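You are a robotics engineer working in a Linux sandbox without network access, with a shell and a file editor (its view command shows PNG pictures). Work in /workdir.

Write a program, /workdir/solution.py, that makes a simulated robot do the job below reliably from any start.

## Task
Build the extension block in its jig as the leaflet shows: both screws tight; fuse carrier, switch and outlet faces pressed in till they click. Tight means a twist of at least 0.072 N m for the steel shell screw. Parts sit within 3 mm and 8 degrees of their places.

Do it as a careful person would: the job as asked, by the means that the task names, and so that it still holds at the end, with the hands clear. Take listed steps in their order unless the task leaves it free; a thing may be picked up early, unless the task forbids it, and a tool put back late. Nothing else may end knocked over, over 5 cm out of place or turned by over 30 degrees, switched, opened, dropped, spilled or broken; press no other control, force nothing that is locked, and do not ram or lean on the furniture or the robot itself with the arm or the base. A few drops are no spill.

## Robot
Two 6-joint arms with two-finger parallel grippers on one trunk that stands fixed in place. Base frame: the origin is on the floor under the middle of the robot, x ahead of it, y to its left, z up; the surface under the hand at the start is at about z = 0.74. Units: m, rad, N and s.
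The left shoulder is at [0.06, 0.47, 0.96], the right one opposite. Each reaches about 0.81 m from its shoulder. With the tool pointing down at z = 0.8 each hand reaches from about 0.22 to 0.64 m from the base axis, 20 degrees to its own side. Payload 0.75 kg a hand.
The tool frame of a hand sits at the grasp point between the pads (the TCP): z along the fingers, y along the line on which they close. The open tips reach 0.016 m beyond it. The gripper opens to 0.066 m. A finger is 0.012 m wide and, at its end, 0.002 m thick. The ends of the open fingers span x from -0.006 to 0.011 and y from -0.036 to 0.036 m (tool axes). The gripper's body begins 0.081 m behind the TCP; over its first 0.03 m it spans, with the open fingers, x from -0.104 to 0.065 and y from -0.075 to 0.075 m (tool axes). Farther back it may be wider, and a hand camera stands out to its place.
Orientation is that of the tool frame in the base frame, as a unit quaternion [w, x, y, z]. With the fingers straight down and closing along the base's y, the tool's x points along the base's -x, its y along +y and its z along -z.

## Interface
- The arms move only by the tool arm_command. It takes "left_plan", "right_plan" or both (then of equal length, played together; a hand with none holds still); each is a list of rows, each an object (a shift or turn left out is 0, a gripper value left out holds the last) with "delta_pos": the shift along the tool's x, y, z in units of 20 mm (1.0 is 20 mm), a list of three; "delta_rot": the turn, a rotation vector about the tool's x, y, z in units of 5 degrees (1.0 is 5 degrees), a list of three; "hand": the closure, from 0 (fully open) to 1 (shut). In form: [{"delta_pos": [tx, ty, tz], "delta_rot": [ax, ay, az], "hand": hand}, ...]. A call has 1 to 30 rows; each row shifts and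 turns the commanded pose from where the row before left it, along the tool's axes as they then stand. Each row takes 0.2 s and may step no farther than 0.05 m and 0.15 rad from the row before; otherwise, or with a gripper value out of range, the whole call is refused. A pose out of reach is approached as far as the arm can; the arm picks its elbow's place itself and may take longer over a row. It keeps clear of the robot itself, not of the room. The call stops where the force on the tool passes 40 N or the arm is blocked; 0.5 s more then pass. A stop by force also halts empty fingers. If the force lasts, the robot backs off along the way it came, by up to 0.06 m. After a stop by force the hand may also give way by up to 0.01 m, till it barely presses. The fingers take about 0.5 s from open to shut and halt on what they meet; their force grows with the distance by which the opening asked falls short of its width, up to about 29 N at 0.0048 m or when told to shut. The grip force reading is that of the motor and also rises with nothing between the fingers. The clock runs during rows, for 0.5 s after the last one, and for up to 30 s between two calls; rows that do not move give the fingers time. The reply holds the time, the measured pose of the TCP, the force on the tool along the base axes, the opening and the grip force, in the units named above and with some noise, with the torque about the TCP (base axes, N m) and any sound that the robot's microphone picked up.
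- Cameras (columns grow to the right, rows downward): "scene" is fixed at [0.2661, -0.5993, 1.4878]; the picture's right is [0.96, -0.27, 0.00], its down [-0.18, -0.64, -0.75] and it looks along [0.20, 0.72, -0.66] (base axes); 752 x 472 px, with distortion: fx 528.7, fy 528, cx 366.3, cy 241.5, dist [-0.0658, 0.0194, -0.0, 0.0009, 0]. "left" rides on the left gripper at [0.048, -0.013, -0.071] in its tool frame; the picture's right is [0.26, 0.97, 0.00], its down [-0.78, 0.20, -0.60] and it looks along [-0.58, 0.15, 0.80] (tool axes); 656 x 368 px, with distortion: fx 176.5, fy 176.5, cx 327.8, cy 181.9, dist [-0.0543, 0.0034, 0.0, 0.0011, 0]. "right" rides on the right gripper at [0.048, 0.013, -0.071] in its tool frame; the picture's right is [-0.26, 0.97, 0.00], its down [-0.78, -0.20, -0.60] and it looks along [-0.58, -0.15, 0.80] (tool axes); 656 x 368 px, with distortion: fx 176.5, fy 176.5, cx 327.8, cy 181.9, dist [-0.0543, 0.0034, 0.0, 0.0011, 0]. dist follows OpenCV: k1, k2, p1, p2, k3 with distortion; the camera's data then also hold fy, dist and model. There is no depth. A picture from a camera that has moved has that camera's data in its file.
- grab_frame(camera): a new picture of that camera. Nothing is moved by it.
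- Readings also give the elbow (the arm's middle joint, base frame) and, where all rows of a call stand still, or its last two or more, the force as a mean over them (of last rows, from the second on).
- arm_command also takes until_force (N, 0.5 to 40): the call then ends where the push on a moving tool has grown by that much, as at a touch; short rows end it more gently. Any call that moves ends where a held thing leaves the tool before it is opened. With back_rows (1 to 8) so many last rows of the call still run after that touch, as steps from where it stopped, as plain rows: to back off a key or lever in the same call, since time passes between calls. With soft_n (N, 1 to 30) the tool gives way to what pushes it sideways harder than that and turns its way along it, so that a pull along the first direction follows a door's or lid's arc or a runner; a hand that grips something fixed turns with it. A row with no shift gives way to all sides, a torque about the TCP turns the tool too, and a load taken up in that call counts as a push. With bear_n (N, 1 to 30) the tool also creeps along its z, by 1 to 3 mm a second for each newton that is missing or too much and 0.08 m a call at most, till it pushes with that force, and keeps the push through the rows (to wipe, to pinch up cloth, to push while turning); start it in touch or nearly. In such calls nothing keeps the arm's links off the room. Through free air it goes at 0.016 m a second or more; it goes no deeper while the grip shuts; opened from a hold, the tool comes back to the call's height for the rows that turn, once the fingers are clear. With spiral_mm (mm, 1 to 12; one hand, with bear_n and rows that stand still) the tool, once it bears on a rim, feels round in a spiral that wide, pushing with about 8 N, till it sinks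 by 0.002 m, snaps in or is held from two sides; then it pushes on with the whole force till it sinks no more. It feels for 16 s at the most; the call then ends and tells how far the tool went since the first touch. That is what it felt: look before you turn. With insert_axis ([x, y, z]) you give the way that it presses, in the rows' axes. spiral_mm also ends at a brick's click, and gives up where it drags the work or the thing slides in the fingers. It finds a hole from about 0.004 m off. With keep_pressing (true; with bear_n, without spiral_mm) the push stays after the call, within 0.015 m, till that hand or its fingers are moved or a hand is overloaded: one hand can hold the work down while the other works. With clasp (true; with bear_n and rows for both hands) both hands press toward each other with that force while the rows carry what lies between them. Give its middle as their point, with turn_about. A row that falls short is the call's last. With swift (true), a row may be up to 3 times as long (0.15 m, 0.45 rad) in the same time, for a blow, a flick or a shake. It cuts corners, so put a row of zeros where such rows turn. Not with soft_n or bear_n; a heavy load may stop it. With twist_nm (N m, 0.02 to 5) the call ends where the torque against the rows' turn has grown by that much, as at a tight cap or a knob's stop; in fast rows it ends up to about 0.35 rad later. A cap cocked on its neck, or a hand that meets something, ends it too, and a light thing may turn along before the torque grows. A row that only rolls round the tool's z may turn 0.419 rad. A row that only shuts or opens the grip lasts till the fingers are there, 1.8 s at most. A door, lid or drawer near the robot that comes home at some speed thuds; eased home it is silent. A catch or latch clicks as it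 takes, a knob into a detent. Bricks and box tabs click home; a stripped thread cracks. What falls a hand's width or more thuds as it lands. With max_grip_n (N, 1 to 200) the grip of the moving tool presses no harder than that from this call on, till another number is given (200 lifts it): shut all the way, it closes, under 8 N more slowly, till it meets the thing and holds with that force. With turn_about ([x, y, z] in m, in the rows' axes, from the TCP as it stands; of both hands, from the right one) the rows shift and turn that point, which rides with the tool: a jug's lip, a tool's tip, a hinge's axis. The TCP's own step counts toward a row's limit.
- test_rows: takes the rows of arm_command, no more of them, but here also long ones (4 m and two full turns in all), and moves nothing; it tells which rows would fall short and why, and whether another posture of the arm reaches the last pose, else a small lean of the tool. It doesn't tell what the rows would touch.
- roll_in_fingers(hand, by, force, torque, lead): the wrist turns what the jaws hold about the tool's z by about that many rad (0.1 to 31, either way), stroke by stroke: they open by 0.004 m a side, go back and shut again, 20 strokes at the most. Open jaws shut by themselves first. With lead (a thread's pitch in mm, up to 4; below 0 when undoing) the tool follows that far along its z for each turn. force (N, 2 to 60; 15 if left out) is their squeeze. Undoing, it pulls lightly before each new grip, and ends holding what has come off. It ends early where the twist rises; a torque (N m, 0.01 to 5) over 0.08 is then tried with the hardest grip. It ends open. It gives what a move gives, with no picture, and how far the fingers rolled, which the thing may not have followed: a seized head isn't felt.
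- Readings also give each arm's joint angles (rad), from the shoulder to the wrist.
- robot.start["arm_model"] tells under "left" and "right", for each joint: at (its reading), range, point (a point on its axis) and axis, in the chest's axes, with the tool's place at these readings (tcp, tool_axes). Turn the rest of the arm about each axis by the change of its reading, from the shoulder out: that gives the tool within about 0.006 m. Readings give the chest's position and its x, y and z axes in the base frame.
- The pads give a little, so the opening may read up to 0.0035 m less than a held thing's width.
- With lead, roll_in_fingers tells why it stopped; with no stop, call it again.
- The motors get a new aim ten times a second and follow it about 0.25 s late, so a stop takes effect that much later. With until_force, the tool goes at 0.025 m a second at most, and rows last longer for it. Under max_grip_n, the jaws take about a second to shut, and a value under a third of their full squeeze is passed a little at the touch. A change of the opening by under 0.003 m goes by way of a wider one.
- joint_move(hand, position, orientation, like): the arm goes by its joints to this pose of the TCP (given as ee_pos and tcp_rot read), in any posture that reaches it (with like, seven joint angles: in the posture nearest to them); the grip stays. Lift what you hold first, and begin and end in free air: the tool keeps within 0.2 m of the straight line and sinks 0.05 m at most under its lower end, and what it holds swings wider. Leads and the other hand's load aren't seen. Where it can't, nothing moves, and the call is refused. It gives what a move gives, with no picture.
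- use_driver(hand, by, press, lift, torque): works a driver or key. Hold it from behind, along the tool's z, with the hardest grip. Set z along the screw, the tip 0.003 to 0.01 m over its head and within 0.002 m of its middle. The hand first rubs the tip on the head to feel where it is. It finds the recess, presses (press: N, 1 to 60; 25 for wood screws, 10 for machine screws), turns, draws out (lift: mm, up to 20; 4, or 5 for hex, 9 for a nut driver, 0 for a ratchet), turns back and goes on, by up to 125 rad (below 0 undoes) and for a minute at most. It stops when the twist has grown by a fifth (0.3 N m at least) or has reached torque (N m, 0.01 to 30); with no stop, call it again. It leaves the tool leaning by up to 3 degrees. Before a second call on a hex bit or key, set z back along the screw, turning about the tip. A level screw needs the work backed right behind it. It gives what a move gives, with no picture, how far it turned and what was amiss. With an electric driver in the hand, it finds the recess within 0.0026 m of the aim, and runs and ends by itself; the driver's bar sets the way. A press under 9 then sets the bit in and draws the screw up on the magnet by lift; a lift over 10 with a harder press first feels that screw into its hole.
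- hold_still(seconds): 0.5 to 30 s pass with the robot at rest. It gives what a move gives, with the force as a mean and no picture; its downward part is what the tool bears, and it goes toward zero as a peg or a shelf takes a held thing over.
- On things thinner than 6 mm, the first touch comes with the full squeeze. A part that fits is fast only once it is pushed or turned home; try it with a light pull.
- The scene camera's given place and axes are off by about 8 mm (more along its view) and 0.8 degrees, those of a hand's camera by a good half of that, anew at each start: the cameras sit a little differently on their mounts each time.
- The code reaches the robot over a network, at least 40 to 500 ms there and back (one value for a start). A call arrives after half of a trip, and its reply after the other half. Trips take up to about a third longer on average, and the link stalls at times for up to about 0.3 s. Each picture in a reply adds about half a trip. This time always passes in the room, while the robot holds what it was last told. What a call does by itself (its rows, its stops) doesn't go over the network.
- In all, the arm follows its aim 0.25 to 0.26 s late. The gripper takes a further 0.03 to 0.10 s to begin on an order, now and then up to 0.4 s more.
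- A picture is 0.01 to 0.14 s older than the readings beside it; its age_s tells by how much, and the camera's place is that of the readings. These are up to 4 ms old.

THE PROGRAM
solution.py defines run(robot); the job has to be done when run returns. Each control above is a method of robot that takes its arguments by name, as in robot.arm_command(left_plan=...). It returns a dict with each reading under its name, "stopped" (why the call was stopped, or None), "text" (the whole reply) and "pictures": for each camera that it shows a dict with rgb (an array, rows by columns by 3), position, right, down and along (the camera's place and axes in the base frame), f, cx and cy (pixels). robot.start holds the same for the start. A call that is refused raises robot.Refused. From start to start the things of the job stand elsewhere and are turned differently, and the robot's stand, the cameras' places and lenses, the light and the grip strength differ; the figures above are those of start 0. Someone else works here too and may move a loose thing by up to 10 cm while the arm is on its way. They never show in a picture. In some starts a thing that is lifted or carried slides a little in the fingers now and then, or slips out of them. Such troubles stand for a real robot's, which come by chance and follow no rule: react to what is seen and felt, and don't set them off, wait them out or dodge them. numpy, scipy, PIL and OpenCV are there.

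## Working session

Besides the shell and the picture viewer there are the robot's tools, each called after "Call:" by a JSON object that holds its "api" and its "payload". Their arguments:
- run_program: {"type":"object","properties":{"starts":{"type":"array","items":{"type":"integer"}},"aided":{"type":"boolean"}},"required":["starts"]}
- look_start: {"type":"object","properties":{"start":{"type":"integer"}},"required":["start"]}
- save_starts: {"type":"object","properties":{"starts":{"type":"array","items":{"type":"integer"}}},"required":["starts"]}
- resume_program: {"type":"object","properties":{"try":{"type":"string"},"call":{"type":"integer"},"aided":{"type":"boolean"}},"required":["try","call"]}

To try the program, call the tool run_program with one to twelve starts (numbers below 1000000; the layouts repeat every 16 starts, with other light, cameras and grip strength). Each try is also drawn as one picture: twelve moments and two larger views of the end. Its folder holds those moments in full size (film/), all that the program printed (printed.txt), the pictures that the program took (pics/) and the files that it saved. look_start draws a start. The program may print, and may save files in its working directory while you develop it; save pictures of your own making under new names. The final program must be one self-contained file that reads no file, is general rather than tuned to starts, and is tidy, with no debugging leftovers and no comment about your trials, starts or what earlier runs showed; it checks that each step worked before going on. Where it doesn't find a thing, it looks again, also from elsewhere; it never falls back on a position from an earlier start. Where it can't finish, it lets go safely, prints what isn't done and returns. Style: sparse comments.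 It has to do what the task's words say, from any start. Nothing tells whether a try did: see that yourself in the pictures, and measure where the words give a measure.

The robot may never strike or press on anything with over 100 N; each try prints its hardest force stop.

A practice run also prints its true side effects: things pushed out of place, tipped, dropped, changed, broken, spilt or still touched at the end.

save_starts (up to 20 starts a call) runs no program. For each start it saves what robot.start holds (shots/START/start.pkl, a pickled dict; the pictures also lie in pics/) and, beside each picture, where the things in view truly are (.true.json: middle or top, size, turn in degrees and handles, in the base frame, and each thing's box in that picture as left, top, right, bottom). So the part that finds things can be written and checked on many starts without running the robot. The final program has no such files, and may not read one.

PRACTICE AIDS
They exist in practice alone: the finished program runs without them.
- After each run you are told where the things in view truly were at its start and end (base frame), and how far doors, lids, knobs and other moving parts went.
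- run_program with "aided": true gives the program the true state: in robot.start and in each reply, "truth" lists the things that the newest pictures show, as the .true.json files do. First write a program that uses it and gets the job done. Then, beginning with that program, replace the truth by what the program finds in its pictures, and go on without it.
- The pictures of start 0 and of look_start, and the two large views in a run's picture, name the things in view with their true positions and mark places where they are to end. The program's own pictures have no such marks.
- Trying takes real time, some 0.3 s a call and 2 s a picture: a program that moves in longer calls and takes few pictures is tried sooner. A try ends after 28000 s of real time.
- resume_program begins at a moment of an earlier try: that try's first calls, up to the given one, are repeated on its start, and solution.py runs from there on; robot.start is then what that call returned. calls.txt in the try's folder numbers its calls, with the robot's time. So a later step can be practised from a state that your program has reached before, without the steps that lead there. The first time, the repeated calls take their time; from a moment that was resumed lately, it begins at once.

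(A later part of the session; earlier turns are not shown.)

```bash
cd /workdir; cat src/50_survey.py src/55_finding.py
```

```text
# ---------------------------------------------------------------- finding the board, calibrating, looking around

USUAL_JIG = at(550, 20, 752, -90 * DEG)
AREA = ((-320, 320), (-285, 190))
DOUBT = np.r_[np.tile([.025] * 3 + [.06] * 3 + [.0006] * 3 + [.004] * 3, 2), .1, .1, .002, .1]


def find_mat(view):
    """The jig's pose from one picture, without more than a rough idea of where it stands."""
    cell = 8
    xs, ys = np.arange(-520, 521, cell), np.arange(-380, 301, cell)
    ground = np.stack([*np.meshgrid(xs, ys), np.zeros((len(ys), len(xs)))], -1) * MM
    fits = []
    for yaw in np.arange(-12, 13, 4) * DEG:
        frame = USUAL_JIG @ at(yaw=yaw)
        points = apply(frame, ground)
        green = np.where(sample(view.channel('green'), view.project(points)) > .06, 1., -1.) * view.sees(points)
        inner, outer = (cv2.boxFilter(green, -1, ((MAT[2] + rim) // cell | 1, (MAT[3] + rim) // cell | 1), normalize=False)
                        for rim in (0, 80))
        score = (3 * inner - 2 * outer) - 1e3 * (norm(ground - [0, MAT[1] * MM, 0]) > .2)
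        row, column = np.unravel_index(score.argmax(), score.shape)
        fits.append((score.max(), frame @ at(xs[column], ys[row] - MAT[1])))
    results = []
    for _, T in sorted(fits, key=lambda f: -f[0])[:3]:
        results.append(fit([MAT_SHAPE], T, [view], (25, 25, 15, 4, 4, 4), (24, 18, 12, 8, 5, 3)))
    return max(results, key=lambda r: r.score)


class Survey:
    """Keeps the arms calibrated against the board and plans where to look from."""

    def __init__(self, robot):
        self.arms = {side: Arm(robot, side) for side in SHOULDER}
        self.jig = self.home = USUAL_JIG
        self.views, self.solution = [], np.zeros(len(DOUBT))

    def furniture(self, sunk=0):
        home, jig = self.home, self.jig
        leaflet = home @ pose(rot(-X * 30 * DEG), np.array([0, 128, -BOARD_THICKNESS]) * MM)
        return ([block(home, (-900, 900), (-300, 500), (-100, -BOARD_THICKNESS - sunk), name='bench'),
                 block(leaflet, (-245, 245), (0, 30), (0, 300), name='leaflet'),
                 block(leaflet, (250, 830), (-10, 30), (0, 300), name='leaflet'),
                 block(leaflet, (-800, -320), (-20, 30), (0, 300), name='leaflet'),
                 block(home, (312, 850), (-170, 80), (-12, 0), name='neighbour'),
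                 block(home, (350, 850), (-170, 80), (0, 40), name='neighbour'),
                 block(home, (-770, -330), (-150, 50), (-12, 0), name='neighbour'),
                 block(home, (-770, -348), (-150, 50), (0, 42), name='neighbour'),
                 around(jig, box(*BOARD, -20, -sunk), 'board')]
                + driver(home, 334, 24) + driver(jig, 237, -107)
                + [around(jig, solid, 'fixture') for solid in STOPS + FIXTURES[:2]])

    def obstacles(self):
        return Obstacles(self.furniture() + [block(self.jig, (-300, 330), (-280, 130), (0, 35))])

    def go(self, arm, goal, opening=None, margin=.02):
        for other in self.arms.values():
            if other is not arm and norm(other.T[:3, 3] - PARKED[other.side][:3, 3]) > .05:
                self.travel(other, inverse(other.side, PARKED[other.side]), None, margin)
        self.travel(arm, goal, opening, margin)

    def travel(self, arm, goal, opening, margin):
        arm.correct(arm.usual_offset)
        obstacles = self.obstacles()
        way = arm.route(goal, obstacles, margin)
        if way is None:
            raise Trouble('no free way')
        arm.lag = np.zeros(6)
        if arm.play(arm.paced(way, obstacles), opening):
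            raise Trouble('the arm was stopped on its way')

    def adopt(self, x):
        """x: joint offsets, camera mounts and the jig's pose, each in units of its doubt."""
        self.solution, x = x, x * DOUBT
        for arm, own in zip(self.arms.values(), x[:24].reshape(2, 12)):
            arm.usual_offset, arm.mount = own[:6], nudged(arm.seen_mount, own[6:], .016 * Z)
            arm.correct(arm.usual_offset)
        self.jig = self.home = nudged(USUAL_JIG, np.r_[x[24:27], 0, 0, x[27]])
        for view in self.views:
            view.arm.locate(view)

    def slopes(self):
        """How the jig moves, as each view has it, with the calibration's unknowns."""
        x, jig, cameras, columns = self.solution, self.jig, [view.T for view in self.views], []
        for change in np.eye(len(x)) * .01:
            self.adopt(x + change)
            columns.append([gap(jig, T @ inv(view.T) @ self.jig) * 100 for T, view in zip(cameras, self.views)])
        self.adopt(x)
        return np.transpose(columns, (1, 2, 0))

    def calibrate(self, spans):
        """Brings the mat's and the lower shell's edges into place in all views at once."""
        slopes = self.slopes()
        for span in spans:
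            terms = []
            for view, slope in zip(self.views, slopes):
                for shape in [MAT_SHAPE] + [LOWER] * (span < 7):
                    edges = shape.edges(self.jig, view)
                    if len(edges.points) > 5:
                        J, *rest = edge_terms(view, shape, self.jig, edges, span, self.jig[:3, 3])
                        terms.append((J @ slope, *rest))
            self.adopt(self.solution + pull_to_edges(terms, span, np.eye(len(DOUBT)) * 4, self.solution)[0])

    def start_from(self, view, jig):
        """Makes the calibration agree with the jig as the newest view shows it."""
        seen, weight = inv(view.T) @ jig, certainty((1, 1, 1, .5, .5, .5))
        for _ in range(3):
            slopes = self.slopes()
            info = np.eye(len(DOUBT)) + sum(slope.T @ weight @ slope for slope in slopes)
            pull = slopes[-1].T @ weight @ gap(self.jig, view.T @ seen)
            self.adopt(self.solution + np.linalg.solve(info, pull - self.solution))

    def first_look(self, arm):
        sign = np.sign(SHOULDER[arm.side][1])
        for x, y, z, yaw, pitch in ((.44, .13, 1.05, 0, -25), (.4, .05, 1.08, 0, -35), (.36, .15, 1.08, 180, 0),
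                                    (.45, .2, 1.08, -40, -30)):
            goal = inverse(arm.side, pose(downward(sign * yaw * DEG, pitch * DEG), [x, sign * y, z]))
            self.go(arm, goal, OPEN)
            pictures = [arm.picture]
            arm.look()
            arm.find_camera(pictures + [arm.picture])
            view = arm.view()
            found = find_mat(view)
            if found.score > .5:
                self.views.append(view)
                self.start_from(view, found.T)
                return self.calibrate((6, 4, 3))
        raise Trouble('the work board was not found')

    def sight(self, arm, q, points, obstacles):
        """Pixels per millimetre with which the camera would show each point."""
        view = View(arm.picture, forward(arm.side, q) @ arm.mount)
        view.range = arm.masks[min(arm.masks, key=lambda key: abs(key * MM - arm.opening))]
        offset = view.T[:3, 3] - points
        sharp = view.K[0, 0] * MM / norm(offset) * np.sqrt(np.maximum(unit(offset)[:, 2], 0)) * view.sees(points)
        good = sharp > 0
        if good.any():
            sharp[good] *= ~obstacles.hide(view.T[:3, 3], points[good])
        return sharp

    def viewpoints(self, arm, targets, distances, count, margin):
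        """Random free arm positions that have one of the targets in view."""
        obstacles, points, found = self.obstacles(), arm.points(), []
        for _ in range(40 * count):
            R = rot(level(RANDOM.uniform(0, 360) * DEG) * RANDOM.uniform(0, 38) * DEG)
            R = R @ downward(RANDOM.uniform(0, 360) * DEG)
            eye = arm.mount[:3, 3] + unit(Z + X * RANDOM.uniform(-.3, .1)) * RANDOM.uniform(*distances)
            q = inverse(arm.side, pose(R, targets[RANDOM.integers(len(targets))] - R @ eye))
            if allowed(q) and q[2] > .6 and q[4] > .5 and obstacles.arm_clearance(arm.side, q, points) > margin:
                found.append(q)
                if len(found) == count:
                    break
        return found

    def tour(self, arm, points, count, distances, screens, margin):
        """Goes to the places that show the points best, each from more than one side; yields at each."""
        options = self.viewpoints(arm, points, distances, 20 + 18 * count, margin)
        if not options:
            return
        sights = np.minimum([self.sight(arm, q, points, screens) for q in options], .136 / distances[0]) ** 2
        sides = unit(np.array([(forward(arm.side, q) @ arm.mount)[:3, 3] for q in options]) - points.mean(0))
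        best, fresh, chosen = np.zeros((2, len(points))), np.ones(len(options)), []
        for _ in range(min(count, len(options))):
            gain = (np.maximum(sights - best[0], 0) + .6 * (np.clip(sights, best[1], best[0]) - best[1]) + .1 * sights)
            k = np.argmax((gain.sum(1) + 1e-6) * fresh)
            chosen.append(options[k])
            best = np.sort(np.vstack([best, sights[k]]), 0)[:0:-1]
            fresh *= np.minimum(norm(sides - sides[k]) / .6, 1)
        while chosen:
            q = chosen.pop(int(np.argmin([norm((q - arm.goal) * [3, 3, 2, 1, 1, 1]) for q in chosen])))
            try:
                self.go(arm, q, OPEN, .85 * margin)
            except Trouble:
                continue
            yield

    def tour_half(self, arm):
        xs, ys = (np.arange(low + 20, high, 40) for low, high in AREA)
        points = apply(self.home, np.array([[x, y, 0] for x in xs for y in ys]) * MM)
        mine = norm(points - SHOULDER[arm.side]) < norm(points - SHOULDER[arm.side] * [1, -1, 1]) + .05
        drivers = Obstacles([b for b in self.furniture() if b.name == 'driver'])
        return self.tour(arm, points[mine], 7, (.16, .32), drivers, .04)

    def scan(self):
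        """Looks at the whole work area from several sides with both hands, calibrating on the way."""
        for arm in self.arms.values():
            self.first_look(arm)
            for done, _ in enumerate(self.tour_half(arm)):
                self.views.append(arm.look())
                self.calibrate((16, 10, 6) if done < 3 else (8, 4))
        self.calibrate((4, 3, 2, 1.5))


# ---------------------------------------------------------------- finding the parts

# Red over green, blue over green and brightness, as logarithms relative to the mat: their means and spreads.
COLOURS = {
    'mat': ((0, 0, 0), (.045, .035, .45)),
    'bench': ((.26, -.02, .35), (.035, .027, .25)),
    'wood': ((.42, -.27, .1), (.08, .07, .4)),
    'white': ((.23, .02, .72), (.035, .027, .17)),
    'grey': ((.21, .07, -.2), (.04, .035, .33)),
    'black': ((.17, .03, -1.1), (.09, .08, .3)),
    'red': ((1.2, -.05, -.5), (.3, .1, .5)),
    'blue': ((-.25, .45, -.1), (.17, .1, .5)),
    'pink': ((.44, .06, .45), (.06, .04, .35)),
    'brass': ((.33, -.65, -.6), (.1, .17, .5)),
}
SURE = .85


def tints(view):
    logs = cv2.GaussianBlur(np.log(view.rgb + np.float32(8)), (0, 0), .6)
    raw = cv2.transform(logs, np.array([[1, -1, 0], [0, -1, 1], [1 / 3] * 3]))
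    few = raw[::3, ::3][view.range[::3, ::3] > 0]
    if view.arm.mat_colour is None:
        view.arm.mat_colour = np.median(few[(few[:, 0] < -.07) & (few[:, 1] < .05)], 0)
    mat = few[(np.abs(few - view.arm.mat_colour) < (.06, .06, .6)).all(1)]
    return raw - (np.median(mat, 0) if len(mat) > 300 else view.arm.mat_colour)


def spots(view, tint):
    """How much each pixel differs from nearly all of a ring around it, as a screw's do."""
    rows, columns = np.indices(view.range.shape, np.float32)
    drop = sum(k * w for k, w in zip(((columns - view.K[0, 2]) / view.K[0, 0], (rows - view.K[1, 2]) / view.K[1, 1], 1),
                                     -view.T[2, :3]))
    radius = np.clip(view.K[0, 0] * .0105 * drop / (view.T[2, 3] - USUAL_JIG[2, 3]), 3, 40).astype(np.float32)
    scaled = tint / np.float32([.1, .06, .17])
    differences = []
    for angle in np.arange(12) * 30 * DEG:
        other = cv2.remap(scaled, columns + radius * float(np.cos(angle)), rows + radius * float(np.sin(angle)),
                          cv2.INTER_LINEAR, borderMode=cv2.BORDER_REPLICATE)
        differences.append(cv2.transform((other - scaled) ** 2, np.ones((1, 3))))
    third = np.partition(np.dstack(differences), 2)[..., 2]
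    return third / (third + .7) / (1 + ((tint[..., 0] - .21) / .14) ** 4 + ((tint[..., 1] - .03) / .1) ** 4)


def chance(view, colours):
    """A picture of how likely each pixel has one of the colours, from 0 to 255."""
    if 'mat' not in view.cache:
        tint = tints(view)
        odds = {name: 1 / (1 + cv2.transform((tint - np.float32(mean)) ** 2, np.array([spread]) ** -2.) / 6) ** 4
                for name, (mean, spread) in COLOURS.items()}
        total = sum(odds.values()) + 1e-5
        view.cache.update({name: (255 * part / total).astype(np.uint8) for name, part in odds.items()})
    if colours == ['steel'] and 'steel' not in view.cache:
        view.cache['steel'] = (255 * spots(view, tints(view))).astype(np.uint8)
    return sum(view.cache[name] for name in colours)


def masked(view, solids, behind=False):
    """The view with the given convex solids blanked out, or only what lies behind them."""
    view = copy.copy(view)
    view.range = view.range.copy()
    for points in solids:
        offset = points - view.T[:3, 3]
        if (offset @ view.T[:3, 2] > .33 * norm(offset)).any():
            hull, cover = cv2.convexHull(view.project(points).round().astype(np.int32)), np.zeros(view.range.shape, np.uint8)
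            cv2.polylines(cv2.fillConvexPoly(cover, hull, 1), [hull], True, 1, 3)
            np.minimum(view.range, np.int16(behind * norm(offset.mean(0)[:2]) / MM), view.range, where=cover > 0)
    return view


def presence(kind, views, points):
    """How well the views agree that each point (an array of rows and columns) has the kind's colour."""
    total, weight = 0, 2.5
    for view in views:
        uv = view.project(points)
        near = view.sees(points, uv) * .32 / norm(points - view.T[:3, 3]) ** 2
        total = total + near * sample(chance(view, kind.colours), uv, cv2.INTER_LINEAR) / 255
        weight = weight + near
    return total / weight


def peaks(kind, image, cell):
    """Where a map of the kind's colour looks like the kind seen from above."""
    if kind is not UPPER:
        return cv2.GaussianBlur(image, (0, 0), .15 * kind.size / cell)
    best = 0
    for yaw in np.arange(0, 360, 6) * DEG:
        kernel = np.zeros((65, 65))
        for points, sign in (kind.inner, 1), (kind.outer, -1):
            index = (points @ rot(Z * yaw).T / cell).round().astype(int) + 32
            np.add.at(kernel, (index[:, 1], index[:, 0]), sign / len(points))
        best = np.maximum(best, cv2.filter2D(cv2.GaussianBlur(image, (0, 0), .8), -1, kernel))
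    return best


def agreement(kind, T, views):
    """How much more of the kind's colour lies within its outline than around it; likewise for its patch."""
    sums = np.zeros((4, 2))
    for view in views:
        ray = unit(apply(T, kind.middle) - view.T[:3, 3])
        u = unit(np.cross(ray, T[:3, np.argmax(kind.high - kind.low)] + 1e-3))
        axes = np.array([u, np.cross(ray, u)])
        flat = (kind.outer @ T[:3, :3].T) @ axes.T
        grid = np.stack(np.meshgrid(*np.linspace(flat.min(0), flat.max(0), 36).T), -1).reshape(-1, 2)
        points = apply(T, kind.middle) + grid @ axes
        points = points[view.sees(points)]
        if len(points) < 30:
            continue
        origin = apply(inv(T), view.T[:3, 3])
        rays = unit(apply(inv(T), points) - origin)
        depth = kind.shape.cast(origin, rays)[0]
        uv, weight = view.project(points)[None], norm(origin) ** -2
        groups = [(depth < 9, depth == 9, kind.colours)]
        if kind.patch:
            hits = (origin + rays * depth[:, None]) / MM
            on = ((hits > kind.patch[0].min(0)) & (hits < kind.patch[0].max(0))).all(1)
            groups.append((on, ~on & (depth < 9), kind.patch[1]))
        for k, (inside, outside, colours) in enumerate(groups):
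            values = sample(chance(view, colours), uv, cv2.INTER_LINEAR)[0] / 255
            sums[2 * k:2 * k + 2] += [[weight * values[where].sum(), weight * where.sum()] for where in (inside, outside)]
    means = sums[:, 0] / (sums[:, 1] + 1e-9)
    return means[0] - means[1], means[2] - means[3]


def inside_board(points):
    """How far each point (jig frame) lies within the board's outline."""
    return (np.array(BOARD[2:]) / 2 * MM - np.abs(points[..., :2] - np.array(BOARD[:2]) * MM)).min(-1)


def flat_poses(kind):
    if kind is SCREW:
        return [np.eye(3), rot(Y * 81.5 * DEG), rot(Y * np.pi)]
    sides = [rot(X * np.pi / 2), rot(Y * np.pi / 2)] + [rot(-X * np.pi / 2), rot(-Y * np.pi / 2)] * (kind is SLEEVE)
    return [np.eye(3), rot(X * np.pi)] + sides[:{FACE: 0, UPPER: 0, STRIP: 1}.get(kind, 4)]


class Finder(Survey):
    def __init__(self, robot):
        super().__init__(robot)
        self.parts = []

    def resting(self, kind, R, spots):
        """The heights of a part's middle at which it touches the board or the bench."""
        rims = np.vstack([fill(*zip(solid.min(0), solid.max(0)), 14 if kind.size < .1 else 30) for solid in
                          kind.shape.solids]) * MM if kind is not SCREW else kind.shape.corners
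        points = (rims - kind.middle) @ np.swapaxes(R, -1, -2) + (spots * [1, 1, 0])[..., None, :]
        ground = self.jig[2, 3] - BOARD_THICKNESS * MM * (inside_board(apply(inv(self.jig), points)) < .0025)
        return (ground - points[..., 2]).max(-1)

    def guesses(self, kind, views, spot, loose):
        """Poses near the spot that fill the space of the kind's colour, found by random climbing."""
        cell = np.clip(kind.size / 50, .0015, .004)
        reach = .62 * kind.size + .014
        low = np.r_[spot[:2] - reach, self.jig[2, 3] - .013]
        shape = (np.array([2 * reach, 2 * reach, .08 if loose else .058]) / cell).astype(int)
        cells = low + cell * np.moveaxis(np.indices(shape), 0, -1)
        volume = presence(kind, views, cells.reshape(shape[0], -1, 3)).reshape(shape)
        probes = np.vstack([kind.inner, kind.outer])
        weights = np.r_[np.full(len(kind.inner), 1 / len(kind.inner)), np.full(len(kind.outer), -1 / len(kind.outer))]

        def rate(R, p):
            rest = self.resting(kind, R, p)
            p[..., 2] = np.maximum(p[..., 2], rest) if loose else rest
            index = np.clip((probes @ np.swapaxes(R, -1, -2) + (p - low)[..., None, :]) / cell + .5, 0, shape - 1)
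            return volume[tuple(np.moveaxis(index.astype(int), -1, 0))] @ weights

        def turns(vectors):
            return Rotation.from_rotvec(vectors.reshape(-1, 3)).as_matrix().reshape(*vectors.shape, 3)

        flats = flat_poses(kind)
        tips = flats + [np.eye(3)] * 2 + flats[1:] * loose
        sector = np.tile(np.arange(4), len(tips))
        tilting = np.repeat(np.arange(len(tips)) >= len(flats), 4)
        lean = np.c_[tilting, tilting, 0 * tilting][:, None] * min(.45, .025 / kind.size)
        size = (len(sector), 70, 3)
        R = (turns(RANDOM.normal(size=size) * lean)
             @ turns(Z * (sector[:, None, None] + RANDOM.random(size)[..., :1]) * np.pi / 2) @ np.repeat(tips, 4, 0)[:, None])
        p = spot + RANDOM.normal(size=size) * (.003 + .06 * kind.size)
        for scale in np.geomspace(1, .1, 10):
            score = rate(R, p)
            pick = np.arange(len(R)), score.argmax(1)
            R, p, score = R[pick], p[pick], score[pick]
            noise = RANDOM.normal(size=(2, len(R), 24, 3)) * scale * (np.arange(24) > 0)[:, None]
            found = sorted(zip(score, tilting, R, p), key=lambda entry: .03 * entry[1] - entry[0])
            R = turns(noise[0] * (lean * .5 + Z * min(.35, .03 / kind.size))) @ R[:, None]
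            p = p[:, None] + noise[1] * (.003 + .03 * kind.size)
        poses = []
        for score, tilted, R, p in found:
            T = pose(R, p - R @ kind.middle)
            if score > max(.7 * found[0][0], .05) and not any(
                    norm(gap(T, other @ twin)[3:]) < .25 and flat != tilted for other, flat in poses for twin in kind.twins):
                poses.append((T, not tilted))
        return poses[:8]

    def weigh(self, kind, T, flat, views, spread=None):
        """Fits a guess to the edges and rates it."""
        spread = spread or ((3, 3, .6, .3, .3, 8) if flat else (3, 3, 2, 8, 8, 8))
        found = fit([kind.shape], T, views, spread, (3, 2, 1.5), pivot=kind.middle)
        found.colour, patch = agreement(kind, found.T, views)
        found.flat = flat
        found.worth = (found.score + .7 * found.colour + .3 * patch + .04 * flat + .02 * np.round(found.T[2, 2]))
        return found

    def identify(self, kind, views, spot, loose=False):
        points = spot + lattice([kind.size * .4 / MM] * 2 + [0], kind.size * .4 / MM)
        sights = [view.sees(points).mean() ** 2 / norm(view.T[:3, 3] - spot) for view in views]
        views = [views[k] for k in np.argsort(sights)[::-1] if sights[k] > .1][:7]
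        fits = [self.weigh(kind, T, flat, views[:4]) for T, flat in self.guesses(kind, views, spot, loose)] if views else []
        return max(fits, key=lambda found: found.worth, default=None)

    def screened(self, kind, views, others):
        """The views without what could be taken for the kind."""
        solids = [solid for part in others for solid in part.solids() if part.kind is kind or kind in (SLEEVE, SCREW)]
        if kind in (UPPER, SLEEVE, SCREW):
            solids += [apply(self.jig, solid * MM) for solid in (slab(220, 56, 6, 0, 18), box(-100, 0, 10, 10, 0, 27),
                                                                 box(79, 0, 10, 10, 0, 27))]
        tall = [apply(frame, solid * MM) for frame, x, y in ((self.jig, 237, -107), (self.home, 334, 24))
                for solid in (box(x, y, 30, 30, 0, 58), box(x, y, 32, 32, 108, 208))]
        return [masked(masked(view, solids), tall, True) for view in views]

    def detect(self, kind, views, others, count, loose=False, margin=-12):
        """The likeliest parts of a kind in the views, the best first."""
        cell = 2 if kind is SCREW else 4
        xs, ys = (np.arange(low - margin, high + margin, cell) for low, high in AREA)
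        ground = apply(self.home, np.stack([*np.meshgrid(xs, ys), np.zeros((len(ys), len(xs)))], -1) * MM)
        ground[..., 2] -= BOARD_THICKNESS * MM * (inside_board(apply(inv(self.jig), ground)) < 0)
        views, found = self.screened(kind, views, others), []
        heights = {SCREW: (.004, .017), UPPER: (.011, .022)}.get(kind, (.012,)) + (.025, .034) * loose
        layers = [peaks(kind, presence(kind, views, ground + Z * h), cell * MM) for h in heights]
        score, layer = np.max(layers, 0), np.argmax(layers, 0)
        walls = Obstacles([b for b in self.furniture() if b.name in ('leaflet', 'neighbour')])
        for _ in range(count + 10):
            peak = np.unravel_index(score.argmax(), score.shape)
            spot = ground[peak] + Z * heights[layer[peak]]
            if score[peak] < .05 or sum(f.worth > .95 for f in found) >= count or len(found) > count + 3:
                break
            score[norm(ground - ground[peak]) < .008 + .25 * kind.size] = 0
            best = self.identify(kind, views, spot, loose) if walls.distances(spot[None]).min() > 0 else None
            if best:
                found.append(best)
                views = [masked(view, Part(kind, best.T).solids()) for view in views] if best.worth > .75 else views
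                score[norm((ground - apply(best.T, kind.middle))[..., :2]) < .5 * kind.size * (best.worth > .75)] = 0
        return sorted(found, key=lambda f: -f.worth)

    def look(self, arm, exact=False):
        """A close picture, in which the board, or the shell alone, tells where the hand truly is."""
        view = arm.look()
        if arm.part:
            arm.part.T = view.tool @ inv(arm.part.grip)
        lid = [part for part in self.parts if part.kind is UPPER and part.seat is not None]
        clear = [masked(view, [solid for part in self.parts if part not in lid for solid in part.solids()])]
        shell, pivot, T = CLOSED if lid else LOWER, apply(inv(self.jig), view.tool[:3, 3]), self.jig
        stages = [([MAT_SHAPE], (2, 2, 1.2, .25, .25, .25), (8, 5)), ([MAT_SHAPE, shell], (1.5, 1.5, 1, .2, .2, .2), (4, 3, 2))]
        for shapes, spread, spans in stages + [([shell], (.7, .7, .5, .1, .1, .2), (2, 1.5, 1.5))] * exact:
            found = fit(shapes, T, clear, spread, spans, pivot=pivot)
            T = found.T
        arm.correct(wrap(inverse(arm.side, self.jig @ inv(T) @ view.tool) - view.read_q))
        before = view.tool  #D
        arm.locate(view)
        note('   look', found.score, int(found.count), (gap(before, view.tool) * 1e3).round(1))  #D
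        picture(view, [(MAT_SHAPE, self.jig), (shell, self.jig)], 'look')  #D
        return view

    def inspect(self, spot, reach, count, distances):
        """Pictures of a spot's surroundings from several sides."""
        arm = min(self.arms.values(), key=lambda arm: norm(spot - SHOULDER[arm.side]))
        points = np.r_[spot[:2], self.jig[2, 3] + .008] + lattice((reach, reach, 0), reach / 2)
        screens = Obstacles([b for b in self.obstacles().blocks if b.name in ('driver', 'shell', 'neighbour')])
        return [self.look(arm) for _ in self.tour(arm, points, count, distances, screens, .03)]

    def find(self, part, views=(), spots=None):
        """Looks for a part until close pictures confirm it: where it was, then around there, then everywhere."""
        kind, views, loose = part.kind, list(views), not views
        others = [other for other in self.parts if other is not part]
        spots, tried, best = [part.centre] if spots is None else list(spots), [], None
        for scope in 'near', 'wide', 'wide', None:
            for spot in spots:
                close = self.inspect(spot, 400 * kind.size + 8, 3, (.12 + .3 * kind.size, .17 + .3 * kind.size))
                found = self.identify(kind, self.screened(kind, close, others), spot, loose)
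                note('  find', kind.name, scope, found and (found.worth, found.score, found.colour), found and DEV.robot.err(kind, found.T))  #D
                [picture(view, [(kind.shape, found.T)], 'find') for view in close if found]  #D
                if found and found.worth > SURE:
                    return part.place(found.T)
                best = found if found and (best is None or found.worth > best.worth) else best
                views, tried = views + close, tried + [spot]
            if scope == 'near':
                views += self.inspect(part.centre, 120, 3, (.17, .28))
            elif scope:
                views = [self.look(arm) for arm in self.arms.values() for _ in self.tour_half(arm)]
            spots = [apply(found.T, kind.middle) for found in self.detect(kind, views, others, 1, loose, 0)] if scope else []
            spots = [spot for spot in spots if scope == 'wide' or all(norm(spot - old) > .008 for old in tried)][:2]
        if best is None or best.worth < .6:
            raise Trouble(f'the {kind.name} was not found')
        part.place(best.T)

    def take_stock(self):
        doubts = []
        for kind in FACE, FUSE, SWITCH, STRIP, UPPER, SLEEVE, SCREW:
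            count = len(kind.seats)
            found = self.detect(kind, self.views, self.parts, count)
            spare = [apply(f.T, kind.middle) for f in found[count:count + 2]]
            for k in range(count):
                part = Part(kind, found[k].T if k < len(found) else self.jig @ at(0, -110))
                self.parts.append(part)
                note('stock', kind.name, k < len(found) and (round(found[k].worth, 2), found[k].flat), DEV.robot.err(kind, part.T))  #D
                if k >= len(found) or found[k].worth < 1 or part.T[2, 2] < .7:
                    doubts.append((part, [part.centre] + spare))
        for view in self.views:
            view.cache.clear()
        for part, spots in doubts:
            self.find(part, self.views, spots)
        self.views = []
```

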